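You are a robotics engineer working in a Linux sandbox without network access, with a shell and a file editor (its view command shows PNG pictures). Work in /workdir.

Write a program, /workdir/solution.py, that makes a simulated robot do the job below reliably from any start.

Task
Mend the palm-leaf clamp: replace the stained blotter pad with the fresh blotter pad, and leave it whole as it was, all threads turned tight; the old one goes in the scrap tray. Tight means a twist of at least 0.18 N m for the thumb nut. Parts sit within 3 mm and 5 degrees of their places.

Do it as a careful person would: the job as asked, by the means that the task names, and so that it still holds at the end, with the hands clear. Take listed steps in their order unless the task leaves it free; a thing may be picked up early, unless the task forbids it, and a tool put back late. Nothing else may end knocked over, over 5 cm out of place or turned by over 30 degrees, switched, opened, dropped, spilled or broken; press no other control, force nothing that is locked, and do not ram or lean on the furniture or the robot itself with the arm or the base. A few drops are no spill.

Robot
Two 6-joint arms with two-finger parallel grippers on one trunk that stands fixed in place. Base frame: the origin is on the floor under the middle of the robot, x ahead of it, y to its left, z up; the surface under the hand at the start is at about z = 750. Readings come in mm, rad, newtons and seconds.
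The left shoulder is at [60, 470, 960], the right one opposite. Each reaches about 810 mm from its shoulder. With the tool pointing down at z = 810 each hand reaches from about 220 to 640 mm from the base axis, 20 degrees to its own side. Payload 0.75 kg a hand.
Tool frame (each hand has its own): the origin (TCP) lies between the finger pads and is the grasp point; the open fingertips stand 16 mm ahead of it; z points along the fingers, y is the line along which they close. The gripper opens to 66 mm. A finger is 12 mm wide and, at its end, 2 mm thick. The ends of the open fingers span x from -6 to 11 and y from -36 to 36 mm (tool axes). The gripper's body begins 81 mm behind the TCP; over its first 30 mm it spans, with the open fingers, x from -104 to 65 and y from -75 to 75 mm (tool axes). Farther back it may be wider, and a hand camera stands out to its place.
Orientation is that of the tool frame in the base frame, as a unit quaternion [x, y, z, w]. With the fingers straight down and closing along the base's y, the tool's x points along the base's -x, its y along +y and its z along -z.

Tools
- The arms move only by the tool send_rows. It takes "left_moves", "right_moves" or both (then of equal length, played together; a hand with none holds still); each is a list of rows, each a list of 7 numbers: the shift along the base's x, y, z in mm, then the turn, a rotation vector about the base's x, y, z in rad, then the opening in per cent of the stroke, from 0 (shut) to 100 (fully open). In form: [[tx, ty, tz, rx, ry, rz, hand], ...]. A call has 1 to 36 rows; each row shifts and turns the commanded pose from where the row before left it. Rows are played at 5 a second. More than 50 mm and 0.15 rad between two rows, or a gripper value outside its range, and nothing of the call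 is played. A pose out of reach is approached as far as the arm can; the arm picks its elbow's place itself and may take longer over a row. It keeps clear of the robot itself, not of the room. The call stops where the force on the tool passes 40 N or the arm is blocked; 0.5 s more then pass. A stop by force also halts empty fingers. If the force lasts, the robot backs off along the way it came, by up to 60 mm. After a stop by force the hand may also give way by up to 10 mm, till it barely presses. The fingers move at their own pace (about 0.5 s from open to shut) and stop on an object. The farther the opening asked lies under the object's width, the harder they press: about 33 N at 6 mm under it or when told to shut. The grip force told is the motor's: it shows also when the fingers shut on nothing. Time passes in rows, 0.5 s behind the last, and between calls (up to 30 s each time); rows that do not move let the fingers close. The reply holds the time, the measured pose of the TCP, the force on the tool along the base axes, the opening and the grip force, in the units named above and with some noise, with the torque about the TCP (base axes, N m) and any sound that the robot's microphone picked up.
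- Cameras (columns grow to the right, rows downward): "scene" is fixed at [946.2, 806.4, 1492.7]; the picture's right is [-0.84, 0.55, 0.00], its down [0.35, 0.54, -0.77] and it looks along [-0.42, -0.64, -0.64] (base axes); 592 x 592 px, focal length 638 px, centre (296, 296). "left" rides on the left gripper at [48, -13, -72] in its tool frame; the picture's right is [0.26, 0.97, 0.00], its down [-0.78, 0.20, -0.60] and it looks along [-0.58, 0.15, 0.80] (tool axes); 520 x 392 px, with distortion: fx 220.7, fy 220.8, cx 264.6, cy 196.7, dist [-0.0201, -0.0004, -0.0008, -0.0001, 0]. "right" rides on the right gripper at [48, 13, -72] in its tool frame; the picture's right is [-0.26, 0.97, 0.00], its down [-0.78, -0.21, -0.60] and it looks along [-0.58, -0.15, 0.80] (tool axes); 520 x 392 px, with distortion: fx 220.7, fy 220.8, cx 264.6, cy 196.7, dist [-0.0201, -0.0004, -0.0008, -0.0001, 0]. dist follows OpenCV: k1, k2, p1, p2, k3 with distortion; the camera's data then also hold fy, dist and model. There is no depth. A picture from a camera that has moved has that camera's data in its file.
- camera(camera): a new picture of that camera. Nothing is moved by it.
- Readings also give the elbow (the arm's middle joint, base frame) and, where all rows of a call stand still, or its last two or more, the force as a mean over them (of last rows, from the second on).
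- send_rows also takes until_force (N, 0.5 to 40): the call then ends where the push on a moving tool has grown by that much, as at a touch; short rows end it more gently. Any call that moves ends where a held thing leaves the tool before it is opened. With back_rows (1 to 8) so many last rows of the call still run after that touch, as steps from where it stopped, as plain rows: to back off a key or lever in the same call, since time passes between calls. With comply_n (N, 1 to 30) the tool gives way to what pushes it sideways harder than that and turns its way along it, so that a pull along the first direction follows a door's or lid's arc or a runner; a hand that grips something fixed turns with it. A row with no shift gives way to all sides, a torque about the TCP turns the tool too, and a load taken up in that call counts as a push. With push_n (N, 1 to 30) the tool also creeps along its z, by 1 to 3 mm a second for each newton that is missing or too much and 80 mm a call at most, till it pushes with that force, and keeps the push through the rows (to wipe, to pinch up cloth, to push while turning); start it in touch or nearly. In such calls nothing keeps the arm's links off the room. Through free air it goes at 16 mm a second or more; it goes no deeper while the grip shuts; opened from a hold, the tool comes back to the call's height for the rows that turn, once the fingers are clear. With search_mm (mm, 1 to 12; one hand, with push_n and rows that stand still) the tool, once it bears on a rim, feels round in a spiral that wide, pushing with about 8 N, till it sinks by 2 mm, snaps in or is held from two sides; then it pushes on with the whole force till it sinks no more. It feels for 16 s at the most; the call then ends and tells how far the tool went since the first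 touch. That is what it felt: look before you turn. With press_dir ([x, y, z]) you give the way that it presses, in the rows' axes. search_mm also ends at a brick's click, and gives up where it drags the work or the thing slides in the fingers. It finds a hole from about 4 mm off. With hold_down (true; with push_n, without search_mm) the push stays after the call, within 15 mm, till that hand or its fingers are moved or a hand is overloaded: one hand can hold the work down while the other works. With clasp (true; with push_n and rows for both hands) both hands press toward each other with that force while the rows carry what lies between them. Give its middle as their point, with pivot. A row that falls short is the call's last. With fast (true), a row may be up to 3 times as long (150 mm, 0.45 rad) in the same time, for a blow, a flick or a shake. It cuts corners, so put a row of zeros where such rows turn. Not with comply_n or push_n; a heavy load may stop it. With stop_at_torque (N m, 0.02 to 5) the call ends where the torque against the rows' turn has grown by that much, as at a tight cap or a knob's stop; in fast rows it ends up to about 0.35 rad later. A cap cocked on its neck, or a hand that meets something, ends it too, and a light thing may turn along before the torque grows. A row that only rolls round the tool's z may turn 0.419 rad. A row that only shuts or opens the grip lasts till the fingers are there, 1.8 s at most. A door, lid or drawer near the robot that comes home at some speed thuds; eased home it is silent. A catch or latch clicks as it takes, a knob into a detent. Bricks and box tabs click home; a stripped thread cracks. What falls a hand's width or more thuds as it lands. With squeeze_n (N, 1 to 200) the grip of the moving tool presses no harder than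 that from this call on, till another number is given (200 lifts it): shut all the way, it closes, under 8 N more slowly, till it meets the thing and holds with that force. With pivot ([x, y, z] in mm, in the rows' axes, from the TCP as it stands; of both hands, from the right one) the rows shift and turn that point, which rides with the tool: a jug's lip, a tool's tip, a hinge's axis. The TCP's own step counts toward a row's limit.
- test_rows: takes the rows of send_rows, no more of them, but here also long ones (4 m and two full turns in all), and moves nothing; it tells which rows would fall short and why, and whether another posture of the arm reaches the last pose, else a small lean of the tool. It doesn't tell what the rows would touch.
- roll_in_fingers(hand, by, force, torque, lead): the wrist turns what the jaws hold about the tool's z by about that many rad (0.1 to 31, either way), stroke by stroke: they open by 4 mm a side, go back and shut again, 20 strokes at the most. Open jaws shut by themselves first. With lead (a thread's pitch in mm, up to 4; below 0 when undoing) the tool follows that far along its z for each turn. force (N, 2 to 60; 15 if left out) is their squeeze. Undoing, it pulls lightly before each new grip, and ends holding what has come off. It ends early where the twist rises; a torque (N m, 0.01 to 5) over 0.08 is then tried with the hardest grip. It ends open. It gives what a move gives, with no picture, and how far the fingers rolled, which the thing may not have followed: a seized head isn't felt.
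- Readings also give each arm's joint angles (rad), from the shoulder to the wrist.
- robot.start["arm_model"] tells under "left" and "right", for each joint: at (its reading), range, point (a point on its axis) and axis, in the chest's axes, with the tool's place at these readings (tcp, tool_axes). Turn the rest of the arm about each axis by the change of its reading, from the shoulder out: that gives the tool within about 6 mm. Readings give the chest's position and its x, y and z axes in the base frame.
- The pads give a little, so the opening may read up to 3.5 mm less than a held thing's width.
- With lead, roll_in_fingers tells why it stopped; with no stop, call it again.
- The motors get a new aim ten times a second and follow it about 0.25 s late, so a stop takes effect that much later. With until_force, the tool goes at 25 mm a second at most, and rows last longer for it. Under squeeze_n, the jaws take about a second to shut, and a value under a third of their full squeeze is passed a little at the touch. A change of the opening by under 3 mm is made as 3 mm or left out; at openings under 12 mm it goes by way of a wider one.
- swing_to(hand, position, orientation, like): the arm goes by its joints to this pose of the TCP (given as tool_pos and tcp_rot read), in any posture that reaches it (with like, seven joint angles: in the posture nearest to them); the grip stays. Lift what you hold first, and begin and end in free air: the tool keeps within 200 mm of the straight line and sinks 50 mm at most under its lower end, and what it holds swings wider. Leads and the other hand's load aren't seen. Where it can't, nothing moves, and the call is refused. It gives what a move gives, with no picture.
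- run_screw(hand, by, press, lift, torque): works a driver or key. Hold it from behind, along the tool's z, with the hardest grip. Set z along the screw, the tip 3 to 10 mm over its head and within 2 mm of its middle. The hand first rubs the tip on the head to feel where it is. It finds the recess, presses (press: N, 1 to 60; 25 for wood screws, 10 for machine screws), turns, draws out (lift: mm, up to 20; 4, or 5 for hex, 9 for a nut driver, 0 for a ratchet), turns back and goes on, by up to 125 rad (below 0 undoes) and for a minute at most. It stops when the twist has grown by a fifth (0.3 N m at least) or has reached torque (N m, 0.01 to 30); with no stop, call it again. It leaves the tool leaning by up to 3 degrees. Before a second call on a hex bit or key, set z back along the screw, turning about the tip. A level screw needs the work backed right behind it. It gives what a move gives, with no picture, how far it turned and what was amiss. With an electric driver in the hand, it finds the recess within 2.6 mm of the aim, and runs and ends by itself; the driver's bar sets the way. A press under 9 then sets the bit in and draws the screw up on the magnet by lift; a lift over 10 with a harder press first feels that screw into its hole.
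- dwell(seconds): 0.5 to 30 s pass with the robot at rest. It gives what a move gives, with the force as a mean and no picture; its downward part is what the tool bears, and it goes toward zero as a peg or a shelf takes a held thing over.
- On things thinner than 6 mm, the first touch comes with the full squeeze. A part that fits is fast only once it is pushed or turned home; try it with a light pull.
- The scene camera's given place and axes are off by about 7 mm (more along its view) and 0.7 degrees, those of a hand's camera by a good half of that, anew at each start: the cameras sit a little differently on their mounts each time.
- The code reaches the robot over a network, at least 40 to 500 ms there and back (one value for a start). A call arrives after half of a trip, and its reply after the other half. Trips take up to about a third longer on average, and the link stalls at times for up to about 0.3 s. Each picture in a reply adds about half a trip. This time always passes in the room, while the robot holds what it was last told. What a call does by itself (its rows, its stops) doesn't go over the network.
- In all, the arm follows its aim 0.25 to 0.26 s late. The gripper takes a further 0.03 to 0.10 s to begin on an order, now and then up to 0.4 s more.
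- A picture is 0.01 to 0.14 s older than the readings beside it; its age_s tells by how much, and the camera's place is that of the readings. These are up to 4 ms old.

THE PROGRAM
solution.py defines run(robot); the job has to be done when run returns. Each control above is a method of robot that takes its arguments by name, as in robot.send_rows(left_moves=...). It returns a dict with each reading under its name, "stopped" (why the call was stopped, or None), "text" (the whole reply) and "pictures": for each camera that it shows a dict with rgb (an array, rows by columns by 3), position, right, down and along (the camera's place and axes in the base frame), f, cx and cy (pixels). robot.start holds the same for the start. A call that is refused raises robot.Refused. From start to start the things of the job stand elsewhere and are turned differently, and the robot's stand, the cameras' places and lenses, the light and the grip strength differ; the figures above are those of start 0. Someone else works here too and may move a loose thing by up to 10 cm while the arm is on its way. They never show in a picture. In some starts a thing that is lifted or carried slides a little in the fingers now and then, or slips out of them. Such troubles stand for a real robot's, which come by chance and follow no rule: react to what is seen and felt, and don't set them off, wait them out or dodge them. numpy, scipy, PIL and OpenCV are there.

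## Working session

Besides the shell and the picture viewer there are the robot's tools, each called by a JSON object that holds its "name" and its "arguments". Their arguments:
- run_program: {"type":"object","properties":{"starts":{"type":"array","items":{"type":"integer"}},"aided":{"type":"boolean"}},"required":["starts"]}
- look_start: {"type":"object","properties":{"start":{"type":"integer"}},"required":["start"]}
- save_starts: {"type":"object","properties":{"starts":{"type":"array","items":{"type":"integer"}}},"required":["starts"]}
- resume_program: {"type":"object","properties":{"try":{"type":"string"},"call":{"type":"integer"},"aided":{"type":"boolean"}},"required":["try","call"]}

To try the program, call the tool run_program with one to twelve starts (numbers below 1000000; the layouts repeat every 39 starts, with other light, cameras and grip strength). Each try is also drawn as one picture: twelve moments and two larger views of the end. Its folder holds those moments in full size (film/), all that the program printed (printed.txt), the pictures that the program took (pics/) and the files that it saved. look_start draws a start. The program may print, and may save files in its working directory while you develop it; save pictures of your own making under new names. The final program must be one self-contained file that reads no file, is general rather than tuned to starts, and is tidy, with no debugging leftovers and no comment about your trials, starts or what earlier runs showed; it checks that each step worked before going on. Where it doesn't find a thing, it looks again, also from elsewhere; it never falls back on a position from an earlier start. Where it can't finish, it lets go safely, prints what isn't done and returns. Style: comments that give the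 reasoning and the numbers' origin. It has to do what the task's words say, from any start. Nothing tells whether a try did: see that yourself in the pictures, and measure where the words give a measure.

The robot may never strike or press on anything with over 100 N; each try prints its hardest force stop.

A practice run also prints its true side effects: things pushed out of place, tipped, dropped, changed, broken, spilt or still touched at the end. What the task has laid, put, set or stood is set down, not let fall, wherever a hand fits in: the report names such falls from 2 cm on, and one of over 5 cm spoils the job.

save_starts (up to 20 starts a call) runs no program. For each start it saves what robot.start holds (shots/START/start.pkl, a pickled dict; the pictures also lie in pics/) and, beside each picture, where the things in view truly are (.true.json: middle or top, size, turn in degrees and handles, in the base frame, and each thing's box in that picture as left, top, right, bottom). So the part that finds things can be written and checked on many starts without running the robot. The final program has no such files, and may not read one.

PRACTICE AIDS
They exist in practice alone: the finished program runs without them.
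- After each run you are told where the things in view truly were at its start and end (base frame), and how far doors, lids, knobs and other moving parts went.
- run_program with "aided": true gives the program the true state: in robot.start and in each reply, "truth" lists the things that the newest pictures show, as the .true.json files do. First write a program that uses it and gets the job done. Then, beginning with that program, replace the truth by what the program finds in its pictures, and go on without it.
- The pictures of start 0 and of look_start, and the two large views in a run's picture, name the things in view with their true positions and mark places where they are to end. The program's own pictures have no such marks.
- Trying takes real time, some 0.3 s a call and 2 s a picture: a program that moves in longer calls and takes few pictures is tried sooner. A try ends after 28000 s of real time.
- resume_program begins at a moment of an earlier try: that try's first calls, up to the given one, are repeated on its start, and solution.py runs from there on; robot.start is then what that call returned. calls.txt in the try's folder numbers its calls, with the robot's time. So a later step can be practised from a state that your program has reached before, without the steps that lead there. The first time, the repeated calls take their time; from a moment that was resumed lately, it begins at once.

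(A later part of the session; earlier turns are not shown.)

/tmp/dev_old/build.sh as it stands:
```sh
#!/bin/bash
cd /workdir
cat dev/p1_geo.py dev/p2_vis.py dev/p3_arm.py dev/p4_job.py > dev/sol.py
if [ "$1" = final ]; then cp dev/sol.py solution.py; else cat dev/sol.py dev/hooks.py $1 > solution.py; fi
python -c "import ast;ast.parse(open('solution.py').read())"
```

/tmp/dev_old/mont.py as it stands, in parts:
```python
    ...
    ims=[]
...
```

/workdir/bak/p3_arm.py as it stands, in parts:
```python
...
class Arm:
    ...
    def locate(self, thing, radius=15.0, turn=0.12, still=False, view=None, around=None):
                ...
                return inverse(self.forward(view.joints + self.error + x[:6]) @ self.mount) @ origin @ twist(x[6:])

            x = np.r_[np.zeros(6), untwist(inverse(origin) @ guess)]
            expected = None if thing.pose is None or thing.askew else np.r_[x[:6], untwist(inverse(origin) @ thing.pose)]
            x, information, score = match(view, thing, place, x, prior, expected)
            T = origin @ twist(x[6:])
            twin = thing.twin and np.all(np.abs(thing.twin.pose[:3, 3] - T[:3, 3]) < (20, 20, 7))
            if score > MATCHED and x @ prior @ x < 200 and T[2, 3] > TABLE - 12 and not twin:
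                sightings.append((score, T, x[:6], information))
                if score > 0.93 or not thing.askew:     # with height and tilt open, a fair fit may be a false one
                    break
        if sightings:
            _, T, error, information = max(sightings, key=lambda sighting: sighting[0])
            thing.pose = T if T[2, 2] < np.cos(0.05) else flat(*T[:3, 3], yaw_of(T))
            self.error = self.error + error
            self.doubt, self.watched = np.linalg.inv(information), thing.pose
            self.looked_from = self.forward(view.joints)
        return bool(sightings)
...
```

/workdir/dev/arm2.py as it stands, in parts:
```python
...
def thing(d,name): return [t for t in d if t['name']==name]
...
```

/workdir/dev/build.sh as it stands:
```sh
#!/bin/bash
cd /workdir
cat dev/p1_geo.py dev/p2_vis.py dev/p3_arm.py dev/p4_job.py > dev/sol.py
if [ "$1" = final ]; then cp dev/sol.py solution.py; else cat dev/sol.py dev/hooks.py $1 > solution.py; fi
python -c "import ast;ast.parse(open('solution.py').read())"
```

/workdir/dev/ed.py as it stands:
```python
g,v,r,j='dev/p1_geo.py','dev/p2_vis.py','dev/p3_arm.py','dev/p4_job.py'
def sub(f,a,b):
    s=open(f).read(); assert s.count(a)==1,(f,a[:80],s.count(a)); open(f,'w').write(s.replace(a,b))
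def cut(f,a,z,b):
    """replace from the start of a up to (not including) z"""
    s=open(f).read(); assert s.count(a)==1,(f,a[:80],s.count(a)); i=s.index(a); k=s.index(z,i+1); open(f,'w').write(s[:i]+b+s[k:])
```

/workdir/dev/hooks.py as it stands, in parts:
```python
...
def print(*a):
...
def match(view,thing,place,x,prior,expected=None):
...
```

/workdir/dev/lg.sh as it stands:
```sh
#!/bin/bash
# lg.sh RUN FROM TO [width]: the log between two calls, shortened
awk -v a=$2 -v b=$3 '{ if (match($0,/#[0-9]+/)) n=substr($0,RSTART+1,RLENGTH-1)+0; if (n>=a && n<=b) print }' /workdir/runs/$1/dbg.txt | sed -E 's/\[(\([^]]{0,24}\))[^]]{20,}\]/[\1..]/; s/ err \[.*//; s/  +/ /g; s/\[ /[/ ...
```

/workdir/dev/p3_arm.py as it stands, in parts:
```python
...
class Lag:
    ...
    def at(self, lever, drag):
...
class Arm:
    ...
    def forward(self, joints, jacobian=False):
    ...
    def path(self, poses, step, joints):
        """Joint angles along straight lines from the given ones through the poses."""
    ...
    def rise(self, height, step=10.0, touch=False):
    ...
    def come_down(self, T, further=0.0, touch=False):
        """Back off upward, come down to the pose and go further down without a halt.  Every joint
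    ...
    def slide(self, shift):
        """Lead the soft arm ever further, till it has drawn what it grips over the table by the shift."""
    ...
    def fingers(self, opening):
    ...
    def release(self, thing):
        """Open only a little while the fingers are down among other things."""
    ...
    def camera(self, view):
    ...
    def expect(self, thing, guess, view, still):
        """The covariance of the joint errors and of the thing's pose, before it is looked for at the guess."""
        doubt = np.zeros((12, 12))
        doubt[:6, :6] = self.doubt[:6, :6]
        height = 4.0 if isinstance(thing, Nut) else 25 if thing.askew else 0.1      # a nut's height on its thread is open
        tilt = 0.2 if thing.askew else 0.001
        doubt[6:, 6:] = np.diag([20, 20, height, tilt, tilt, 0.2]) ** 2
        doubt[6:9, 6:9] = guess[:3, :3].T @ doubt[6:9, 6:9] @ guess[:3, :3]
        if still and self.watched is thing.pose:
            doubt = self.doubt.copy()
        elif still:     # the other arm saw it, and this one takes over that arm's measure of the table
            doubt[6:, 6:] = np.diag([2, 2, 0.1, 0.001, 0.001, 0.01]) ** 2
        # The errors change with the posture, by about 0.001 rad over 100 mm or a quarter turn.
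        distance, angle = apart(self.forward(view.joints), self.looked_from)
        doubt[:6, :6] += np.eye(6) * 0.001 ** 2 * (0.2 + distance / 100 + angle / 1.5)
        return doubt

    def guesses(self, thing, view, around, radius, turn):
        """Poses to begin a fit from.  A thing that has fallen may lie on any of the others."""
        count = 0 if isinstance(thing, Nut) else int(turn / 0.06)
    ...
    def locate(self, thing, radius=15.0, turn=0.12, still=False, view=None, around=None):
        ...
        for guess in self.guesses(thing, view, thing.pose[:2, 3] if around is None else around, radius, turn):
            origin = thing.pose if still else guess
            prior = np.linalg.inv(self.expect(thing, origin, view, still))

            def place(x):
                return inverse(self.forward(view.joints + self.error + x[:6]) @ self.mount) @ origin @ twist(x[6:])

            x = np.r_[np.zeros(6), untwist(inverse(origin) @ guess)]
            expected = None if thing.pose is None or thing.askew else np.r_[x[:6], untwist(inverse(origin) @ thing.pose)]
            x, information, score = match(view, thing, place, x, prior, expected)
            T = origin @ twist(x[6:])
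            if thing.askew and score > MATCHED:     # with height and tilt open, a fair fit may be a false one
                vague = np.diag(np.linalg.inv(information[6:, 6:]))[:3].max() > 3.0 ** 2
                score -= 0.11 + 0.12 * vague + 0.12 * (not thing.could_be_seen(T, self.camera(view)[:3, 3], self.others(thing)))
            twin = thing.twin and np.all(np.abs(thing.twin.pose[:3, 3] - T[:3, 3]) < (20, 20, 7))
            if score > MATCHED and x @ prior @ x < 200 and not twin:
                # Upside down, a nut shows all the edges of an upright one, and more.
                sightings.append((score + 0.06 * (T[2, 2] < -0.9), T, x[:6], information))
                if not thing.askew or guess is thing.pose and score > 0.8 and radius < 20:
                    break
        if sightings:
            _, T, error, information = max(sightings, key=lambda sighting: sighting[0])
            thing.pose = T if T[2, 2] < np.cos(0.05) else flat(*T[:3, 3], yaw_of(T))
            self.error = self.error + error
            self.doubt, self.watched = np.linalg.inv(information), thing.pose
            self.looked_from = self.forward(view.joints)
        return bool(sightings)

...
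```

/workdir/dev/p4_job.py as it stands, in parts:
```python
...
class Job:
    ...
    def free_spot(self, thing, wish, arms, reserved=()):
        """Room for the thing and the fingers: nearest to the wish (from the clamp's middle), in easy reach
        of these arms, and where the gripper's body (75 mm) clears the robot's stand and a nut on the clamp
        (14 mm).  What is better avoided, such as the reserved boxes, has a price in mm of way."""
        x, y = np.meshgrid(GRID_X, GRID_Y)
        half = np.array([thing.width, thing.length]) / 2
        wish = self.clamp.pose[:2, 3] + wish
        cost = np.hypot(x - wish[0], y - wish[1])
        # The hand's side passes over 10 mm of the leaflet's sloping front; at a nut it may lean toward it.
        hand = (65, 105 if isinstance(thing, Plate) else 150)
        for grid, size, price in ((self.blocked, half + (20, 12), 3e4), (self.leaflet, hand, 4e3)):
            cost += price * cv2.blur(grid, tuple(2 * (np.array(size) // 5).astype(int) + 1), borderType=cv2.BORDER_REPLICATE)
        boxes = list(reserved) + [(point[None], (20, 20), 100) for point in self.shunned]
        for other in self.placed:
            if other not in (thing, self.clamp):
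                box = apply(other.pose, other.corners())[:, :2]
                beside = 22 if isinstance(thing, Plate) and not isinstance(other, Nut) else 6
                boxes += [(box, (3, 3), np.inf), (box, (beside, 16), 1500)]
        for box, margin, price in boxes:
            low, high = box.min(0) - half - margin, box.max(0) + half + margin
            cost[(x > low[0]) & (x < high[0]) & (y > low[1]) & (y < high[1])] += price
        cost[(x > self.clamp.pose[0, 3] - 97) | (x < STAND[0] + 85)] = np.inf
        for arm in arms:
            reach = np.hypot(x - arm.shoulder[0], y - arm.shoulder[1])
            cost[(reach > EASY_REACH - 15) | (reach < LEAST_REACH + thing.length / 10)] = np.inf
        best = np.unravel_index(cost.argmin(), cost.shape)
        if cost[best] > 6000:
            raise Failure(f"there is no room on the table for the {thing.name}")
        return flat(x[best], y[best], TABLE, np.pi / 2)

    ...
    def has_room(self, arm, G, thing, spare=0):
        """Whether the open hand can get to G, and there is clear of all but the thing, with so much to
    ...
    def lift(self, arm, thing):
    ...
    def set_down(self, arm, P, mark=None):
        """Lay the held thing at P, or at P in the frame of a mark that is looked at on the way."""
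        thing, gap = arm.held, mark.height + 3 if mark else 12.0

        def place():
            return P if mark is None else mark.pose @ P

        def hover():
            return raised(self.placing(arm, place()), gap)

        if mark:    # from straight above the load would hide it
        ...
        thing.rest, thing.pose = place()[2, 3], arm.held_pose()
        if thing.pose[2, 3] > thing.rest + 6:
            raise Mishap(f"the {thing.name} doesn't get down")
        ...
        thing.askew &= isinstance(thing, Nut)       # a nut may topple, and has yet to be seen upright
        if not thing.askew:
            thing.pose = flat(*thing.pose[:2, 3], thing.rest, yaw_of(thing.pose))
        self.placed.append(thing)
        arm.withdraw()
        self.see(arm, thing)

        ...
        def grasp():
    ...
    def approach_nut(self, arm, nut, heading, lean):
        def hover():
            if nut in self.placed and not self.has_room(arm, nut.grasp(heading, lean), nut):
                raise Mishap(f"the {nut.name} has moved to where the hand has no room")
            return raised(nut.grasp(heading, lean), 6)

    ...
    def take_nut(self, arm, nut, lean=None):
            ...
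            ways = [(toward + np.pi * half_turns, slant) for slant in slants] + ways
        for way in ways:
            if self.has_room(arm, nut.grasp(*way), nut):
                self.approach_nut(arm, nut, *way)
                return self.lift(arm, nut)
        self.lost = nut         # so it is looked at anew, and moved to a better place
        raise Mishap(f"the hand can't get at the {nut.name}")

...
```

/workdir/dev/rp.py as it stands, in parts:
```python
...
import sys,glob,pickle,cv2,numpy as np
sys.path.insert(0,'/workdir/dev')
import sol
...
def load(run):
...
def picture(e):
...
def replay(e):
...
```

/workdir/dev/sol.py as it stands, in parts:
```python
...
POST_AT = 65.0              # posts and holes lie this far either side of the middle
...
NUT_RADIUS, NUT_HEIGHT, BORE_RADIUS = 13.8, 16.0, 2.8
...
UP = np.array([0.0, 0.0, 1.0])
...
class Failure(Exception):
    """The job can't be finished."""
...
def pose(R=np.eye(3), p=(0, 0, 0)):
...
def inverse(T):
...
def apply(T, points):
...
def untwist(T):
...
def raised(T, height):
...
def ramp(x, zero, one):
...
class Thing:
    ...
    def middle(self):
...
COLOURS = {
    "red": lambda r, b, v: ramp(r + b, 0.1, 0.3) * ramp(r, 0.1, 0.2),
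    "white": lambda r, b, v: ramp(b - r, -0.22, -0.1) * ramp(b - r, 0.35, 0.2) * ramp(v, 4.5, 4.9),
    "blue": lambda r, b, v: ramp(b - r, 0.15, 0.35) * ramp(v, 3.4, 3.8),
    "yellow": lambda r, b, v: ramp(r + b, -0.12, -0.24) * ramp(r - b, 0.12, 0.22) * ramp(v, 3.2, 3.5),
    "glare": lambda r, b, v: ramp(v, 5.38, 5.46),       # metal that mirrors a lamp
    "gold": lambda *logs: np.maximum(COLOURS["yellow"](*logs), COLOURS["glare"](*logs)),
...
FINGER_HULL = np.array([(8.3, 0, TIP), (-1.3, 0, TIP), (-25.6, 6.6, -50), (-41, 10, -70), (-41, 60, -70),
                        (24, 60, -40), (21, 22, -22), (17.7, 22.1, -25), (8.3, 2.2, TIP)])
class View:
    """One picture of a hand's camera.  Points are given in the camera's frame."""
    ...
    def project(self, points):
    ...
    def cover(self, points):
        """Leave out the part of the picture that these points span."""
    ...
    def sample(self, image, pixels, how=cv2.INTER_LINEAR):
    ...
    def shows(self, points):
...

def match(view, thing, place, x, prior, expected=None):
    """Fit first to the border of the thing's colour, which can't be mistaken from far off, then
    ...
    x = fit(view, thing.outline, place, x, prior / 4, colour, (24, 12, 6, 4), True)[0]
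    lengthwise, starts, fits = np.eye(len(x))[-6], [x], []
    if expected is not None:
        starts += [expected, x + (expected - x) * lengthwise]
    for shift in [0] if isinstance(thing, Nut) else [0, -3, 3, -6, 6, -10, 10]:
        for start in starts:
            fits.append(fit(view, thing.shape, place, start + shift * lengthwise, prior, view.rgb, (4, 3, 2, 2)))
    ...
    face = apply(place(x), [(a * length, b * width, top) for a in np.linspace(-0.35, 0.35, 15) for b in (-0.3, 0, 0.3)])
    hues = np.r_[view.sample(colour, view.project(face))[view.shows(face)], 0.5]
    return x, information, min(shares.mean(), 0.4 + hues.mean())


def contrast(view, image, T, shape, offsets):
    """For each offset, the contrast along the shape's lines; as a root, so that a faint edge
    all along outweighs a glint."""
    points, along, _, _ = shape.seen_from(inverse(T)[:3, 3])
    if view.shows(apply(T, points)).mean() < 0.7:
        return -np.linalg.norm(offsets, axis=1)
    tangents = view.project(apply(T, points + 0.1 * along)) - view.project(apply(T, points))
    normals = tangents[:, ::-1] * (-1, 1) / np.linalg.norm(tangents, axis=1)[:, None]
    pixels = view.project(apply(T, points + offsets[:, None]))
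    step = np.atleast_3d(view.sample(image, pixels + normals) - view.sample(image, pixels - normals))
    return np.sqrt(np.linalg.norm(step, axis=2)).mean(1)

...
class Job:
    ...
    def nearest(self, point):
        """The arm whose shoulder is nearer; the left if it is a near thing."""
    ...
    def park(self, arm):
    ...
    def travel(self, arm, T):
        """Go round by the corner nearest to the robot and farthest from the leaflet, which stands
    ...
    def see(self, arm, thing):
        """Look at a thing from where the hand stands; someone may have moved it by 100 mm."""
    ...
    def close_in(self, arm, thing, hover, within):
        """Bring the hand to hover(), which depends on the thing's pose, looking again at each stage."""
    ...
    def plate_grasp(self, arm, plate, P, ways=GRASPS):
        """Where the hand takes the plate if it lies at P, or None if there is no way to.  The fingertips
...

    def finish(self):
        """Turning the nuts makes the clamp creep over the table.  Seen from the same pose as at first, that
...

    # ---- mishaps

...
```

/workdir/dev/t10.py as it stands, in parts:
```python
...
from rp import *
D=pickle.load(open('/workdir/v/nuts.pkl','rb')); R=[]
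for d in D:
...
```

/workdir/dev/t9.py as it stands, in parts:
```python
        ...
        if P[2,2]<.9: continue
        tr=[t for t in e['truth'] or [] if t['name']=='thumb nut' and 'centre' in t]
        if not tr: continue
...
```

```bash
cd /workdir; dev/lg.sh 030_start89 598 652 140; dev/lg.sh 030_start89 756 759 140; grep -a -n -E '^(75[5-9]|60[7-9]|61[0-9])\b' runs/030_start89/calls.txt | cut -c1-140 | head -8
```

```text
 #598 see l left nut [(1.0, 0)] OK [317.9 321.5 750.6] -0.0 true [311.0, 323.0, 758.0] 158.0 0
 #599 down l [318. 322. 779.] miss [0.1 -1.5 -0.5] [0. -0.2 -0.2] F [0.0, -1.1, 0.1] r 297
 #600 see l left nut [(1.0, 0)] OK [318.1 320.8 750. ] -0.0 true [311.0, 323.0, 758.0] 158.0 0
 #601 down l [318. 321. 772.] miss [-1.6 0.4 -0.2] [0.1 0.2 0.1] F [-0.4, 0.5, -0.8] r 298
 #602 see l left nut [(1.0, 0)] OK [318.3 320.8 749.8] -0.0 true [311.0, 323.0, 758.0] 158.0 0
 #603 down l [318. 321. 772.] miss [-0.2 -0.4 -1. ] [0.1 0.1 0.1] F [-1.0, 1.3, -0.6] r 298
 #604 see l left nut [(1.0, 0)] OK [318. 320.6 749.9] -0.0 true [311.0, 323.0, 758.0] 158.0 0
 #605 grip left nut gap 25.2 force 26.2 moved [-0. -0.2 0.1]
 #606 move* l [318. 320. 802.] miss [1.7 -0.3 1.2] [-0.2 -0.2 -0. ] F [-0.3, 0.9, -6.6] r 301
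 #607 hold left nut [(1.0, 0)] OK gap 25.2 moved [-0.1 1.2 0.3] [-0. -0. 0.] at [319.7 321.5 790.5] tilt [-0.3 0.2] true [313.0, 322.0, 790.
 STOP 608 stopped in row 7 (left hand): the held thing left the tool; the commanded pose is now the 
 #608 move l [516. 228. 885.] miss [-173.7 1.5 -75.7] [-0.1 0.1 -55.3] F [0.4, -0.7, 0.9] r 530
!!! #608 Trying again: the left arm was stopped (stopped in row 7 (left hand): the held thing left the tool; the commanded pose is now the m
 #611 move l [342. 230. 869.] miss [3.7 -1.8 5.8] [-0.7 -0.7 0.2] F [1.6, -0.5, -5.7] r 386
#611 t=1232.4 find_again ['left nut']
 #612 see l left nut askew [(0.98, 0), (0.97, 5)] OK [355.2 252.5 766.1] 35.0 
 #613 see l right nut [(0.93, 1)] OK [355.9 252.4 745.5] -6.9 
 TRUTH
#613 t=1232.4 stand_up ['left nut']
#613 t=1232.4 take_nut ['left', 'left nut']
 #614 move l [346. 228. 886.] miss [2.6 -1.7 7.4] [-0.6 -0.7 0.1] F [0.2, 0.0, -5.0] r 391
 #616 move l [356. 247. 822.] miss [0.2 1.5 -0.7] [-0.2 0.1 -0.2] F [0.3, -1.4, 3.1] r 442
 #617 see l left nut askew [(0.87, 0), (0.74, 0)] FAIL [355.2 252.5 766.1] 35.0 
 #618 see l left nut askew [(1.0, 0), (0.8, 12)] OK [306.6 270.9 749.6] 35.0 
!!! #618 Trying again: the left nut has moved to where the hand has no room.
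 #621 move l [355. 250. 879.] miss [-0.3 -0.1 -0.8] [-0.1 0.4 0.1] F [0.3, -1.3, -4.8] r 447
#621 t=1249.6 stand_up ['left nut']
#621 t=1249.6 take_nut ['left', 'left nut']
 #622 move l [307. 271. 823.] miss [-0.4 -0.2 0.6] [0. 0.1 -0.3] F [0.4, 0.0, 3.9] r 322
 #623 see l left nut askew [(0.98, 0)] OK [307.9 270.8 750.8] 35.0 
!!! #623 Trying again: the left nut has moved to where the hand has no room.
 #626 move l [306. 271. 882.] miss [-0.5 1.3 2.6] [-0.4 -0.6 0.1] F [-0.2, -1.1, -4.7] r 339
#626 t=1257.8 stand_up ['left nut']
#626 t=1257.8 take_nut ['left', 'left nut']
 #627 move l [308. 271. 824.] miss [1.7 -2.4 1.3] [-0.1 0.1 0.2] F [1.8, -1.3, 3.2] r 324
 #628 see l left nut askew [(1.0, 0)] OK [308. 271.5 749.5] 35.0 
 #629 down l [308. 272. 778.] miss [-0.2 -0. 0.2] [0.3 0.1 0.2] F [-1.4, 0.9, 0.6] r 317
 #630 see l left nut askew [(1.0, 0)] OK [308.1 271.1 750.1] 35.0 
 #631 down l [308. 271. 772.] miss [1. 0.1 -0.3] [-0.3 -0.1 -0.2] F [3.0, -2.5, -1.2] r 318
 #632 see l left nut askew [(1.0, 0)] OK [308. 271. 750.] 35.0 
 #633 grip left nut gap 24.8 force 32.0 moved [-0.5 0.3 -0.1]
 #634 move* l [309. 271. 803.] miss [0.3 0.4 1.3] [-0.1 -0.1 -0.3] F [1.5, -0.2, -5.9] r 320
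 #635 hold left nut [(0.94, 0)] OK gap 24.8 moved [0.1 0. -0.2] [0. 0.1 -0. ] at [308.4 271.9 790.1] tilt [-0. 0.1] 
#635 t=1274.8 set_down ['left']
 #636 move l [315. 325. 799.] miss [0.4 -0.7 -0.4] [-0. -0.2 -0.5] F [0.2, -0.5, 3.4] r 295
 #637 hold left nut [(1.0, 0)] OK gap 24.8 moved [-0.1 0. 0.3] [0. -0.1 0. ] at [315.4 324.4 784.9] tilt [-0.4 0.1] 
 #638 down l [315. 324. 784.] miss [0.3 -1. 0.4] [0. 0.1 -0.2] F [-0.7, 1.2, -0.6] r 294
 #639 down* l [315. 324. 770.] miss [-0.4 -0.2 0.9] [-0.1 -0. -0.2] F [-3.0, 0.1, 12.7] r 293
 #642 move l [314. 325. 816.] miss [1.2 0.7 0.7] [0.1 -0.4 -0.1] F [0.2, 0.8, -6.1] r 298
 #644 see l left nut askew [(0.93, 0)] OK [314.6 324.7 750.6] -55.0 
 #645 see l left nut askew [(0.99, 9), (0.98, 18)] OK [315.2 325.5 753.3] -55.0 
#645 t=1294.4 start_thread ['left', 'left nut']
#645 t=1294.4 sight_posts ['left']
 #646 move l [516. 228. 900.] miss [-1.4 2.2 -2.4] [0.2 -0.1 -0.4] F [-10.4, 4.7, -0.1] r 534
 #647 see l clamp [(0.82, 0)] OK [515.7 164.9 750. ] 89.2 
 posts [-1.1 0.9 0. ] [514.8 163.8] 89.19
 #648 move l [516. 229. 870.] miss [0.9 -0.6 -0.1] [-0.2 0.1 -0.2] F [0.1, -1.1, 3.6] r 526
 #649 see l clamp [(0.89, 0)] OK [515.7 163.2 750. ] 89.2 
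 posts [-0.1 0.9 0. ] [514.8 163.2] 89.23
 #650 move l [516. 228. 870.] miss [0.5 2.1 -0.5] [0.3 -0. -0.3] F [-1.1, -0.2, 2.5] r 527
 #651 see l clamp [(0.86, 0)] OK [515.7 163.2 750. ] 89.2 
 posts [-0.1 0.8 0. ] [514.9 163.1] 89.24
#651 t=1309.1 take_nut ['left', 'left nut']
 #652 move l [315. 326. 823.] miss [-0.5 1.2 -0.8] [0.2 0.1 -0.5] F [0.4, -0.2, 2.9] r 299
 #756 see l clamp [(0.98, 0)] OK [515.4 162.5 750. ] 89.4 
 posts [0.9 -0.1 0. ] [515.5 163.4] 89.36
#756 t=1491.8 take_nut ['left', 'right nut']
 #757 move l [356. 254. 819.] miss [-1. -0.6 1.4] [-0.1 0.1 -0.4] F [2.2, -0.8, 3.0] r 359
 #758 see l right nut [(0.9, 1)] OK [355.1 252.9 745.3] -6.9 
 #759 down l [355. 254. 774.] miss [-0.1 1.4 -0. ] [0.2 -0.2 0. ] F [1.8, -1.3, 0.9] r 353
607:607 1224.6 s camera
608:608 1227.5 s send_rows
609:609 1228.6 s send_rows
610:610 1230.1 s send_rows
611:611 1232.4 s send_rows
612:612 1232.8 s camera
613:613 1236.1 s camera
614:614 1237.5 s send_rows
```

```bash
cd /workdir; cat > dev/t11.py <<'E'
import sys; sys.path.insert(0,'/workdir/dev')
from rp import *
def vals(view,T,rad=(5,11),z=16):
    g=np.arange(-24,24.1,1); x,y=np.meshgrid(g,g); r=np.hypot(x,y)
    pts=apply(T,np.dstack([x,y,np.full_like(x,z)])); ok=view.shows(pts)&(r>rad[0])&(r<rad[1])
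    return np.array([view.sample(l.astype('f4'),view.project(pts))[ok] for l in view.logs]).T
D=pickle.load(open('/workdir/v/nuts.pkl','rb')); R=[]
for d in D:
    if d['tilt']>15: continue
    view=View(picture(d),None,d['gap']); T=d['T']
    for side in (-1, 1): view.cover(apply(inverse(d['mount']), (FINGER_HULL + (0, view.gap / 2, 0)) * (1, side, 1)))
    a=vals(view,T); b=vals(view,T,(17,23))
    if len(a)>80 and len(b)>80: R.append((d['run'],d['n'],a[::3],b[::5]))
for run,n in (('030_start76',640),('030_start89',872)):
    e=[e for e in load(run) if e['n']==n][0]; arm,thing,view,ok,P=replay(e)
    p=e['pic']; t=min([t for t in e['truth'] if t['name']=='thumb nut'],key=lambda t:np.linalg.norm(thing.pose[:3,3]-t['centre']))
    T=inverse(arm.camera(view))@thing.pose
    a=vals(view,T); print(run,n,t['centre'],thing.pose[:3,3]); 
    if len(a): print(np.percentile(a,[10,50,90],axis=0).T); R.append((run,n,a,vals(view,T,(17,23))))
pickle.dump(R,open('/workdir/v/cols.pkl','wb'))
S=sorted(R,key=lambda r:COLOURS['gold'](*r[2].T).mean())
for r in S[:16]: print(r[:2],COLOURS['gold'](*r[2].T).mean().round(2),np.median(r[2],0),'around',np.median(r[3],0))
A=np.vstack([r[2] for r in R]); B=np.vstack([r[3] for r in R])
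for nm,X in (('top',A),('around',B)):
    for lo,hi in ((5.0,5.1),(5.1,5.2),(5.2,5.3),(5.3,5.4),(5.4,5.6)):
        s=X[(X[:,2]>lo)&(X[:,2]<hi)]
        if len(s): print(nm,lo,len(s),'r',np.percentile(s[:,0],[2,20,50,80,98]),'b',np.percentile(s[:,1],[2,20,50,80,98]))
E
python dev/t11.py
```

```text
030_start76 640 [297.0, 241.0, 758.0] [304.71 236.26 750.64]
[[ 0.01  0.02  0.03]
 [-0.24 -0.16 -0.1 ]
 [ 5.31  5.36  5.38]]
030_start89 872 [368.0, 192.0, 758.0] [375.96 171.2  769.96]
[[ 0.15  0.18  0.22]
 [-0.18 -0.14 -0.11]
 [ 4.66  4.78  4.84]]
('030_start89', 912) 0.0 [ 0.21 -0.21  4.49] around [ 0.21 -0.21  4.5 ]
('030_start89', 872) 0.03 [ 0.18 -0.14  4.78] around [ 0.16 -0.13  4.83]
('030_start76', 640) 0.28 [ 0.02 -0.16  5.36] around [ 0.23 -0.17  4.63]
('030_start76', 676) 0.33 [ 0.02 -0.17  5.34] around [ 0.2  -0.14  4.66]
('028_start22', 208) 0.46 [ 0.64 -0.64  4.31] around [ 0.96 -0.17  4.27]
('030_start76', 279) 0.47 [ 0.03 -0.2   5.29] around [ 0.23 -0.17  4.43]
('029_start50', 40) 0.53 [ 0.25 -0.78  4.23] around [0.35 0.05 4.52]
('028_start6', 118) 0.72 [ 0.5  -1.01  3.43] around [ 0.32 -0.29  3.4 ]
('029_start53', 282) 0.74 [ 0.02 -0.29  5.29] around [ 0.16 -0.12  4.78]
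('028_start6', 120) 0.79 [ 0.52 -1.02  3.46] around [ 0.3  -0.28  3.36]
('029_start51', 574) 0.8 [ 0.27 -1.03  3.47] around [ 0.88 -0.2   4.25]
('029_start43', 106) 0.81 [ 0.32 -1.02  3.45] around [ 0.31 -0.21  4.39]
('028_start16', 256) 0.82 [ 0.33 -1.01  4.09] around [ 0.33 -0.22  3.9 ]
('030_start71', 108) 0.83 [ 0.29 -1.04  3.49] around [ 0.27 -0.21  4.35]
('028_start5', 288) 0.83 [ 0.05 -0.29  5.34] around [ 0.23 -0.15  4.53]
('030_start71', 265) 0.85 [ 0.28 -1.03  3.48] around [ 0.24 -0.33  4.27]
top 5.0 6334 r [0.05 0.08 0.11 0.14 0.2 ] b [-0.79 -0.75 -0.71 -0.64 -0.49]
top 5.1 6662 r [0.03 0.06 0.08 0.1  0.15] b [-0.74 -0.68 -0.61 -0.49 -0.38]
top 5.2 6472 r [0.02 0.04 0.06 0.08 0.13] b [-0.69 -0.59 -0.51 -0.43 -0.25]
top 5.3 5128 r [0.   0.03 0.05 0.06 0.08] b [-0.59 -0.49 -0.43 -0.36 -0.12]
top 5.4 5889 r [-0.   -0.    0.    0.03  0.05] b [-0.45 -0.4  -0.32 -0.19 -0.03]
around 5.0 3208 r [0.11 0.17 0.25 0.36 0.47] b [-0.53 -0.12  0.04  0.07  0.1 ]
around 5.1 1820 r [0.05 0.16 0.25 0.38 0.45] b [-0.7  -0.02  0.04  0.07  0.1 ]
around 5.2 1193 r [-0.01  0.08  0.22  0.31  0.43] b [-0.67 -0.26  0.03  0.06  0.08]
around 5.3 531 r [-0.04  0.05  0.11  0.22  0.28] b [-0.58 -0.36  0.02  0.03  0.07]
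around 5.4 491 r [-0.07 -0.05  0.01  0.15  0.18] b [-0.44  0.01  0.02  0.03  0.04]
```

```bash
cd /workdir; cat > /tmp/e1.py <<'E'
import sys; sys.path.insert(0,'dev')
from ed import *
sub(v,'''    "glare": lambda r, b, v: ramp(v, 5.38, 5.46),       # metal that mirrors a lamp''',
'''    "glare": lambda r, b, v: ramp(v - r - 0.8 * b, 5.38, 5.46),     # brass that mirrors a lamp is cream to white''')
sub(v,'''    hues = np.r_[view.sample(colour, view.project(face))[view.shows(face)], 0.5]
    return x, information, min(shares.mean(), 0.4 + hues.mean())
''','''    hues = np.r_[view.sample(colour, view.project(face))[view.shows(face)], 0.5]
    wrong_way_up = isinstance(thing, Nut) and collar_shows(view, place(x))
    return x, information, 0.0 if wrong_way_up else min(shares.mean(), 0.4 + hues.mean())


def collar_shows(view, T):
    """Upside down, a nut shows all the edges of an upright one, but also its collar, where the top should be
    even.  The logarithm of the brightness changes by over 0.6 a mm at that, and by under 0.25 in a reflection."""
    eye = inverse(T)[:3, 3]
    x, y = np.meshgrid(*[np.arange(-11, 11.1, 0.5)] * 2)
    points = apply(T, np.dstack([x, y, np.full_like(x, NUT_HEIGHT)]))
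    top = view.shows(points) & (np.abs(np.hypot(x, y) - 8) < 3)
    slope = np.hypot(*np.gradient(view.sample(view.logs[2], view.project(points)), 0.5))
    return eye[2] > 0.6 * np.linalg.norm(eye) and np.sum(slope[top] > 0.42) > 0.1 * top.sum()
''')
sub(r,'''        doubt[:6, :6] += np.eye(6) * 0.001 ** 2 * (0.2 + distance / 100 + angle / 1.5)
        return doubt
''','''        doubt[:6, :6] += np.eye(6) * 0.001 ** 2 * (0.2 + distance / 100 + angle / 1.5)
        if thing.askew:     # lying anyhow, it tells nothing about the arm
            doubt[:6, :6] = 1e-12 * np.eye(6)
        return doubt
''')
sub(r,'''            twin = thing.twin and np.all(np.abs(thing.twin.pose[:3, 3] - T[:3, 3]) < (20, 20, 7))
''','''            middle = apply(T, thing.height / 2 * UP)
            twin = thing.twin and np.all(np.abs(thing.twin.middle() - middle) < (20, 20, 0.7 * thing.height))
''')
sub(r,'''                # Upside down, a nut shows all the edges of an upright one, and more.
                sightings.append((score + 0.06 * (T[2, 2] < -0.9), T, x[:6], information))
''','''                sightings.append((score, T, x[:6], information))
''')
sub(r,'''            self.error = self.error + error
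            self.doubt, self.watched = np.linalg.inv(information), thing.pose
            self.looked_from = self.forward(view.joints)
''','''            if not thing.askew:
                self.error = self.error + error
                self.doubt, self.watched = np.linalg.inv(information), thing.pose
                self.looked_from = self.forward(view.joints)
''')
sub(j,'''        if thing.pose[2, 3] > thing.rest + 6:''','''        if thing.pose[2, 3] > thing.rest + 8:       # the thinnest thing that may be under it has 10 mm''')
sub(j,'''not self.has_room(arm, nut.grasp(heading, lean), nut):
                raise''','''not self.has_room(arm, nut.grasp(heading, lean), nut, -2):
                raise''')
sub(j,'''        for way in ways:
            if self.has_room(arm, nut.grasp(*way), nut):
                self.approach_nut(arm, nut, *way)
                return self.lift(arm, nut)
''','''        for way in ways:
            if self.has_room(arm, nut.grasp(*way), nut, 1):
                self.approach_nut(arm, nut, *way)
                return self.lift(arm, nut)
''')
sub(j,"self.clamp.pose[0, 3] - 97)","self.clamp.pose[0, 3] - 102)")
E
python /tmp/e1.py; grep -n '\-150' dev/p4_job.py; dev/build.sh; python dev/rq.py 4 0.8 030_start76:640,676 030_start89:872,613,758,797,808,815 030_start71:195,201,203,205 2>&1 | cut -c1-220; dev/lg.sh 030_start71 190 300 150 | grep -av -E 'move|sweep|down' | head -70
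```

```text
212:        return self.free_spot(plate, (-150, -45 * self.worker.side - self.clamp.pose[1, 3]), self.arms)
215:        return self.free_spot(plate, (-150, 100 * self.worker.side), [self.worker], self.lanes[:2])
316:            return self.set_down(arm, self.free_spot(thing, (-150, -45 * arm.side - self.clamp.pose[1, 3]), [arm]))
030_start76 640 right nut True [(1.0, 0)] []
030_start76 676 right nut True [(1.0, 0)] []
030_start89 872 right nut True [(0.12, 0), (1.0, 1), (0.56, 5), (0.42, 4), (0.49, 9), (0.44, 19), (1.0, 19), (0.0, 4), (0.35, 6), (0.37, 3), (0.0, 12), (0.51, 17), (0.48, 16), (0.11, 3), (0.4, 14), (0.22, 9), (0.31, 2), 
030_start89 613 right nut True [(0.93, 1), (1.0, 0)] []
030_start89 758 right nut False [(0.0, 1), (0.0, 0)] []
030_start89 797 right nut False [(0.0, 1), (0.0, 1)] []
030_start89 808 right nut False [(0.0, 2), (0.0, 0)] []
030_start89 815 right nut False [(0.0, 0), (0.0, 1), (0.0, 0), (0.0, 0), (0.0, 1), (0.0, 0)] []
030_start71 195 right nut False [(0.14, 0), (0.0, 244), (0.0, 230), (0.0, 253), (0.0, 255), (0.0, 260), (0.0, 274), (0.0, 215), (0.0, 256), (0.0, 214), (0.0, 291), (0.0, 287), (0.0, 274), (0.0, 253), (0.0, 267), (0.0, 29
030_start71 201 right nut True [(0.79, 7), (0.0, 1), (0.9, 0), (0.71, 5), (0.64, 4), (0.0, 5), (0.0, 2), (0.0, 1), (0.0, 3), (0.0, 4), (0.0, 3), (0.0, 3), (0.0, 3), (0.63, 5), (0.71, 9), (0.68, 18), (0.84, 25), (0.0, 6),
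030_start71 203 right nut False [(0.71, 6), (0.75, 5), (0.69, 4), (0.65, 12), (0.0, 10), (0.0, 12), (0.0, 10), (0.0, 3), (0.0, 2), (0.0, 4), (0.0, 7), (0.0, 1), (0.69, 12), (0.65, 4), (0.64, 7), (0.71, 12), (0.68, 20), (
030_start71 205 right nut False [(0.0, 14), (0.77, 5), (0.67, 3), (0.67, 13), (0.69, 10), (0.0, 15), (0.41, 11), (0.0, 1), (0.0, 11), (0.0, 3), (0.0, 0), (0.0, 6), (0.66, 15), (0.67, 5), (0.66, 8), (0.58, 12), (0.68, 10)
 STOP 191 stopped in row 18 (left hand): the held thing left the tool; the commanded pose is now the
 SOUND 191 heard: thud
!!! #191 Trying again: the left arm was stopped (stopped in row 18 (left hand): the held thing left the tool; the commanded pose is now the measured o
#194 t=274.0 find_again ['right nut']
 #195 see l right nut askew [(0.9, 25), (0.89, 15)] FAIL [314.1 92.1 808.2] -1.2 
 #199 see l right nut askew [(0.95, 0), (0.95, 0)] OK [281.9 172. 755.2] -1.0 
 TRUTH
#199 t=280.5 stand_up ['right nut']
#199 t=280.5 take_nut ['left', 'right nut']
 #201 see l right nut askew [(0.92, 3), (0.88, 9)] OK [284.7 169. 769.1] -1.0 
 #203 see l right nut askew [(0.89, 18), (0.79, 5)] OK [290.4 162.1 750.5] 7.3 
 #205 see l right nut askew [(0.83, 8), (0.77, 14)] FAIL [290.4 162.1 750.5] 7.3 
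 #206 see l right nut askew [(0.8, 5), (0.77, 7)] FAIL [290.4 162.1 750.5] 7.3 
!!! #206 Trying again: the right nut isn't where it was.
#209 t=303.3 find_again ['right nut']
 #210 see l right nut askew [(0.93, 1), (0.9, 20)] OK [285.2 168.5 771.2] 7.3 
 TRUTH
#210 t=303.3 stand_up ['right nut']
#210 t=303.3 take_nut ['left', 'right nut']
 #212 see l right nut askew [(1.0, 0)] OK [284.8 167.8 768.6] 7.3 
 #214 see l right nut askew [(0.97, 0)] OK [285.5 167.6 769.2] 7.3 
 #216 see l right nut askew [(1.0, 0)] OK [285.4 167.7 769.1] 7.3 
 #230 see l right nut askew [(0.97, 26), (0.97, 26)] OK [277.7 185.9 754.6] 3.1 true [268.0, 191.0, 758.0] -157.0 0
 #231 see l right nut askew [(0.97, 2), (0.97, 2)] OK [277.3 185.6 754. ] 3.1 true [268.0, 191.0, 758.0] -157.0 0
#231 t=339.4 take_nut ['left', 'right nut']
 #233 see l right nut askew [(0.91, 0)] OK [274.2 188.2 754. ] 3.2 true [268.0, 191.0, 758.0] -157.0 0
 #236 see l right nut askew [(0.96, 18), (0.95, 18)] OK [274.3 187.9 753.8] 3.2 true [268.0, 191.0, 758.0] -157.0 0
 #238 see l right nut askew [(0.98, 0)] OK [274.8 188. 753.3] 3.2 true [268.0, 191.0, 758.0] -157.0 0
 #240 see l right nut askew [(0.96, 18), (0.95, 18)] OK [274.2 188.2 754.2] 3.3 true [268.0, 191.0, 758.0] -157.0 0
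 #242 see l right nut askew [(0.98, 0)] OK [274.6 187.7 753.5] 3.3 true [268.0, 191.0, 758.0] -157.0 0
 #255 see l right nut askew [(0.91, 9), (0.9, 1)] OK [313.9 91.6 754.8] 5.4 true [311.0, 98.0, 758.0] -157.0 0
 #256 see l right nut askew [(0.91, 1), (0.9, 17)] OK [316.5 95.4 771.1] 5.6 true [311.0, 98.0, 758.0] -157.0 0
#256 t=384.8 take_nut ['left', 'right nut']
 #258 see l right nut askew [(1.0, 18), (1.0, 17)] OK [315.9 95.5 754.6] 5.6 true [311.0, 98.0, 758.0] -157.0 0
 #260 see l right nut askew [(0.98, 0)] OK [315.6 95.4 755. ] 5.6 true [311.0, 98.0, 758.0] -157.0 0
 #262 see l right nut askew [(1.0, 0)] OK [315.6 95.3 755. ] 5.6 true [311.0, 98.0, 758.0] -157.0 0
 #274 see l right nut askew [(0.92, 0), (0.9, 1)] OK [316.4 96.2 756.4] -84.3 true [310.0, 99.0, 758.0] 114.0 0
 #275 see l right nut askew [(0.93, 18), (0.93, 17)] OK [314.3 94.9 758.2] -81.9 true [310.0, 99.0, 758.0] 114.0 0
#275 t=422.6 take_nut ['left', 'right nut']
 #277 see l right nut askew [(0.95, 0)] OK [316.6 94.6 756.7] -82.0 true [310.0, 99.0, 758.0] 114.0 0
#280 t=432.2 stand_up ['right nut']
#280 t=432.2 take_nut ['left', 'right nut']
 #282 see l right nut askew [(1.0, 0)] OK [316. 95.2 755.5] -82.0 true [310.0, 99.0, 758.0] 114.0 0
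 #284 see l right nut askew [(1.0, 0)] OK [315.8 95.5 756.5] -82.0 true [310.0, 99.0, 758.0] 114.0 0
 #286 see l right nut askew [(1.0, 0)] OK [315.3 95.3 757.1] -82.0 true [310.0, 99.0, 758.0] 114.0 0
```

View /workdir/v/a.png

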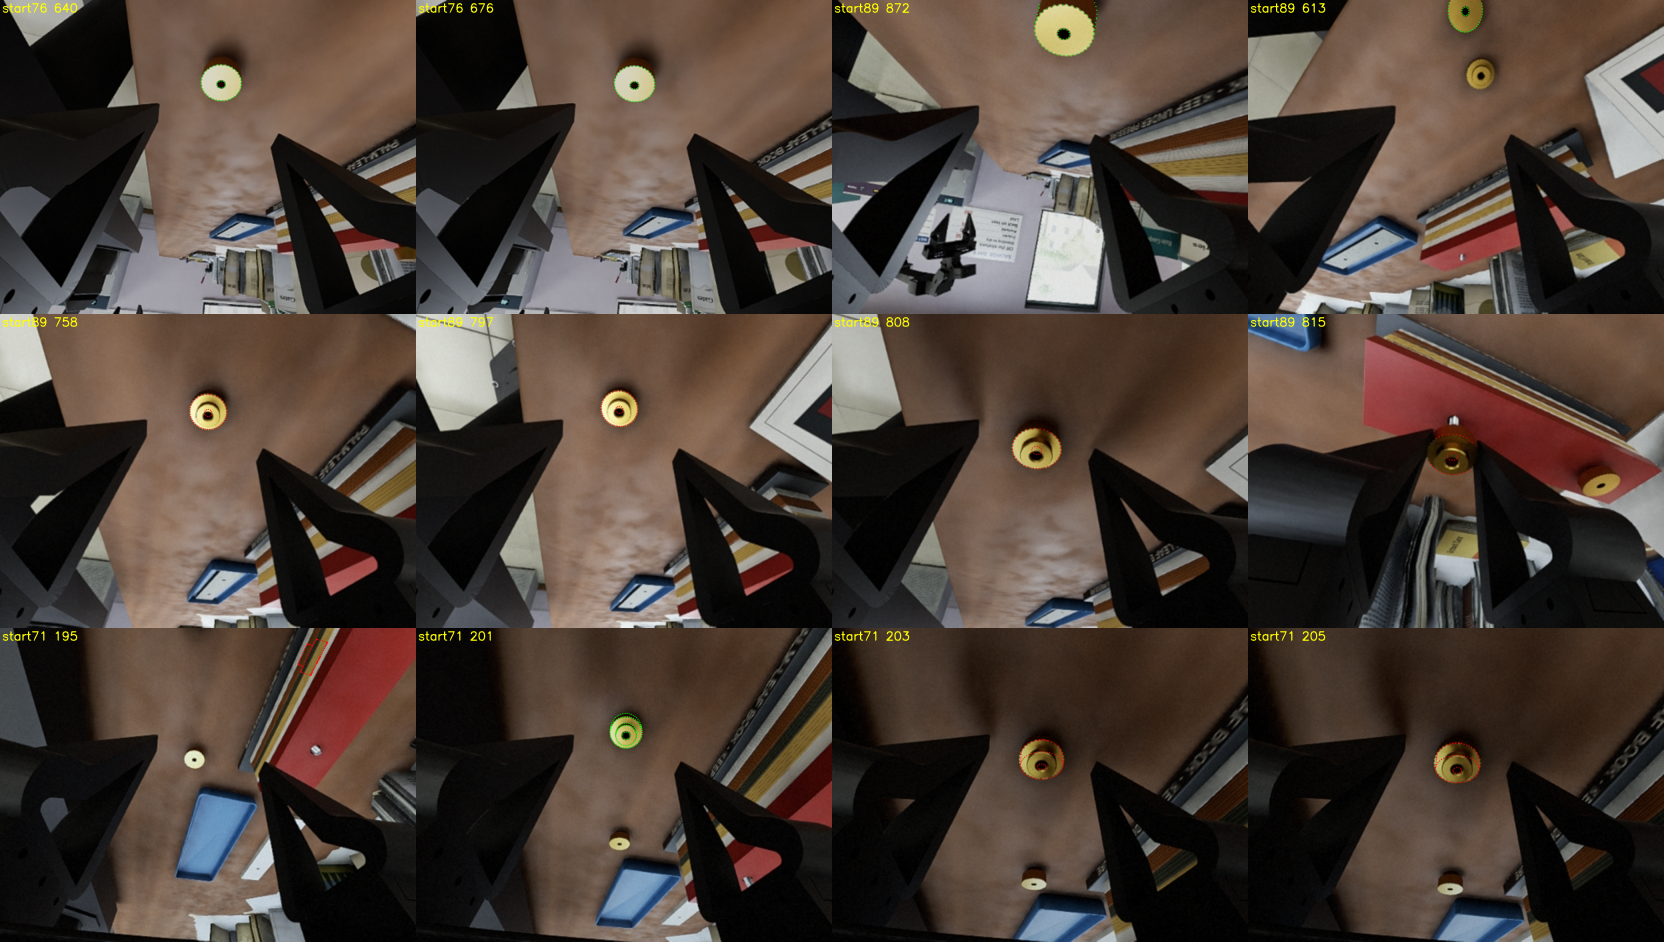

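```bash
cd /workdir; (python dev/t7.py 029 030 > /tmp/t7_a.txt 2>&1); cat > /tmp/e2.py <<'E'
import sys; sys.path.insert(0,'dev')
from ed import *
sub(r,'''            expected = None if thing.pose is None or thing.askew else np.r_[x[:6], untwist(inverse(origin) @ thing.pose)]
''','''            expected = x if thing.pose is None or thing.askew else np.r_[x[:6], untwist(inverse(origin) @ thing.pose)]
''')
sub(v,'''def match(view, thing, place, x, prior, expected=None):''','''def match(view, thing, place, x, prior, expected):''')
sub(v,'''    lengthwise, starts, fits = np.eye(len(x))[-6], [x], []
    if expected is not None:
        starts += [expected, x + (expected - x) * lengthwise]
    for shift in [0] if isinstance(thing, Nut) else [0, -3, 3, -6, 6, -10, 10]:
''','''    lengthwise, starts, shifts, fits = np.eye(len(x))[-6], [x, expected], [0], []
    if not isinstance(thing, Nut):
        starts, shifts = starts + [x + (expected - x) * lengthwise], [0, -3, 3, -6, 6, -10, 10]
    for shift in shifts:
''')
E
python /tmp/e2.py; dev/build.sh;  python dev/t7.py 029 030 > /tmp/t7_b.txt 2>&1; for f in a b; do awk '{k=($3 ~ /nut/)?"nut":"plate"; c[k" "$5" "$7]++; t[k]+=$NF; n[k]++} END{for(k in c) print k,c[k]; for(k in t) print k,"time",t[k]/n[k]}' /tmp/t7_$f.txt | sort | tr '\n' ';'; echo; done; paste <(cut -d' ' -f1,2,3,5,7,9 /tmp/t7_a.txt) <(cut -d' ' -f7,9,13 /tmp/t7_b.txt) | awk '$5!=$7 || $7=="B"'
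```

```text
Still running in the background as job /tmp/bash_jobs.1000/fd652f8edca9 (pid 11010).
```

```bash
cd /workdir; cat /tmp/bash_jobs.1000/fd652f8edca9/stdout /tmp/bash_jobs.1000/fd652f8edca9/stderr | head -60; cat dev/res.sh; grep -a -h 'STEP set the clamp' runs/030_start{40,50,76,77,89,41}/dbg.txt
```

```text
nut - - 17;nut - g 3;nut B - 10;nut B B 14;nut B g 5;nut X - 1;nut X X 18;nut g - 1;nut g B 3;nut g g 88;nut time 1.26312;plate - - 17;plate B - 5;plate g g 33;plate time 1.87091;
nut - - 15;nut - X 2;nut - g 3;nut B - 10;nut B B 14;nut B g 5;nut X X 19;nut g - 1;nut g B 3;nut g g 88;nut time 1.735;plate - - 11;plate - g 6;plate B - 4;plate B g 1;plate g g 33;plate time 4.28364;
029_start40 547 left_nut B B 0.97	B 0.97 2.7
029_start41 722 right_nut g B 0.91	B 0.91 4.0
029_start69 333 fresh_pad - - 0.77	g 1.0 8.6
029_start69 349 fresh_pad - - 0.82	g 0.97 6.6
029_start69 350 fresh_pad B - 0.8	g 1.0 6.9
029_start69 354 fresh_pad - - 0.76	g 1.0 0.2
029_start69 355 fresh_pad - - 0.85	g 1.0 7.0
029_start69 375 fresh_pad - - 0.43	g 0.96 6.4
029_start69 376 fresh_pad - - 0.42	g 0.95 6.8
030_start71 203 right_nut X - 0.75	X 0.92 0.1
030_start71 205 right_nut - - 0.77	X 0.86 2.7
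030_start71 206 right_nut - - 0.81	X 0.89 3.7
030_start71 255 right_nut B B 0.94	B 0.94 2.8
030_start71 256 right_nut B B 0.93	B 0.93 2.6
030_start71 260 right_nut B B 0.98	B 0.98 0.1
030_start71 274 right_nut B B 0.93	B 0.93 2.8
030_start71 275 right_nut B B 0.93	B 0.93 2.8
030_start71 277 right_nut B B 0.95	B 0.95 0.1
030_start71 282 right_nut B B 1.0	B 1.0 0.1
030_start71 284 right_nut B B 1.0	B 1.0 0.1
030_start71 286 right_nut B B 1.0	B 1.0 0.1
030_start76 112 left_nut B B 1.0	B 1.0 3.8
030_start89 122 left_nut g B 0.94	B 0.94 4.2
030_start89 907 right_nut B B 0.98	B 0.98 2.8
030_start89 920 right_nut B B 1.0	B 1.0 0.1
030_start89 921 right_nut g B 1.0	B 1.0 4.0
030_start89 942 right_nut B B 0.99	B 0.99 0.1
#!/bin/bash
# res.sh RUN N [extra.py]: solution.py that goes on from checkpoint ck_N.pkl of that run
cd /workdir
python - <<P > /tmp/ck.py
import glob,zlib,base64
f=sorted(glob.glob('/workdir/runs/$1*/ck_$2.pkl'))[0]
print('_CK='+repr(base64.b64encode(zlib.compress(open(f,'rb').read())).decode()))
P
[ -n "$3" ] && cat $3 >> /tmp/ck.py
dev/build.sh /tmp/ck.py
=== #767 t=1262.5 STEP set the clamp straight and look it over
=== #782 t=1479.8 STEP set the clamp straight and look it over
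=== #818 t=1440.7 STEP set the clamp straight and look it over
=== #810 t=1366.4 STEP set the clamp straight and look it over
=== #1175 t=2374.1 STEP set the clamp straight and look it over
=== #806 t=1474.6 STEP set the clamp straight and look it over
```

```bash
cd /workdir; cat > /tmp/e3.py <<'E'
import sys; sys.path.insert(0,'dev')
from ed import *
sub(j,"(-150, -45 * self.worker.side","(-155, -45 * self.worker.side")
sub(j,"(-150, 100 * self.worker.side)","(-155, 100 * self.worker.side)")
sub(j,"(-150, -45 * arm.side","(-155, -45 * arm.side")
cut(j,'''    def finish(self):''','''    # ---- mishaps''','''    def draw_back(self, post, shift):
        """Draw one end of the clamp over the table.  By the nut it would only tip, so the fingers go down
        either side of that, to the dark bundle.  Leaning further, the camera would meet the board."""
        arm, bundle = self.nearest(self.clamp.at(post, 0, 0)[:3, 3]), self.clamp.plates[1]
        ways = [(post * arm.side, 0.25, reach) for reach in (560, 575, 595)]
        depth = self.clamp.top() - 30       # from 5 mm over the board

        def hover():
            G = self.plate_grasp(arm, bundle, self.clamp.at(0, 0, 30), ways)
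            if G is None:
                raise Failure("the clamp's end is out of reach")
            return raised(G, depth)

        self.close_in(arm, self.clamp, hover, 1.0)
        arm.come_down(hover(), depth)
        arm.fingers(bundle.width - 11)
        arm.slide(shift)
        arm.release(bundle)
        arm.rise(depth + 20)

    def finish(self):
        """Turning the nuts makes the clamp creep over the table.  Seen from the same pose as at first, that
        shows to about 1 mm."""
        origin, station, error = self.origin
        for count in range(4, -1, -1):
            self.travel(self.worker, station)
            self.worker.error = error
            self.see(self.worker, self.clamp)
            shifts = {x: apply(origin - self.clamp.pose, (x, 0, 0)) * (1, 1, 0) for x in (-POST_AT, POST_AT)}
            post = max(shifts, key=lambda x: np.linalg.norm(shifts[x]))
            if np.linalg.norm(shifts[post]) < 1.8 or not count:
                break
            self.draw_back(post, shifts[post])
        self.park(self.active)

''')
E
python /tmp/e3.py; dev/res.sh 030_start76 818; python - <<'E'
import sys; sys.path.insert(0,'/workdir/dev')
from rp import *
for run,ns in (('029_start41',[722]),('030_start76',[112]),('030_start89',[122,907,920,921,942]),('029_start40',[547])):
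    for e in load(run):
        if e['n'] in ns:
            arm,thing,view,ok,P=replay(e); c=apply(P,8*UP)
            t=min([t for t in e['truth'] if t['name']=='thumb nut'],key=lambda t:np.linalg.norm(c-t['centre']))
            print(run,e['n'],c-t['centre'],np.degrees(np.arccos(P[2,2])).round(),t['tilt'],t['centre'])
E
```

```text
029_start41 722 [-4.51 -5.7  -5.62] 87.0 90 [301.0, 148.0, 763.0]
030_start76 112 [ 5.63 -2.47  5.87] 10.0 0 [404.0, 182.0, 758.0]
030_start89 122 [ 5.93  2.14 -7.89] 95.0 90 [489.0, 232.0, 850.0]
030_start89 907 [ 5.76 -3.62  5.36] 89.0 90 [356.0, 177.0, 763.0]
030_start89 920 [ 8.39 -4.9   5.43] 0.0 0 [371.0, 169.0, 758.0]
030_start89 921 [ 8.58 -5.08  5.56] 0.0 0 [371.0, 169.0, 758.0]
030_start89 942 [ 9.45 -5.87  3.59] 29.0 0 [307.0, 327.0, 758.0]
029_start40 547 [-18.4  -19.96  -0.72] 0.0 0 [374.0, 184.0, 758.0]
```

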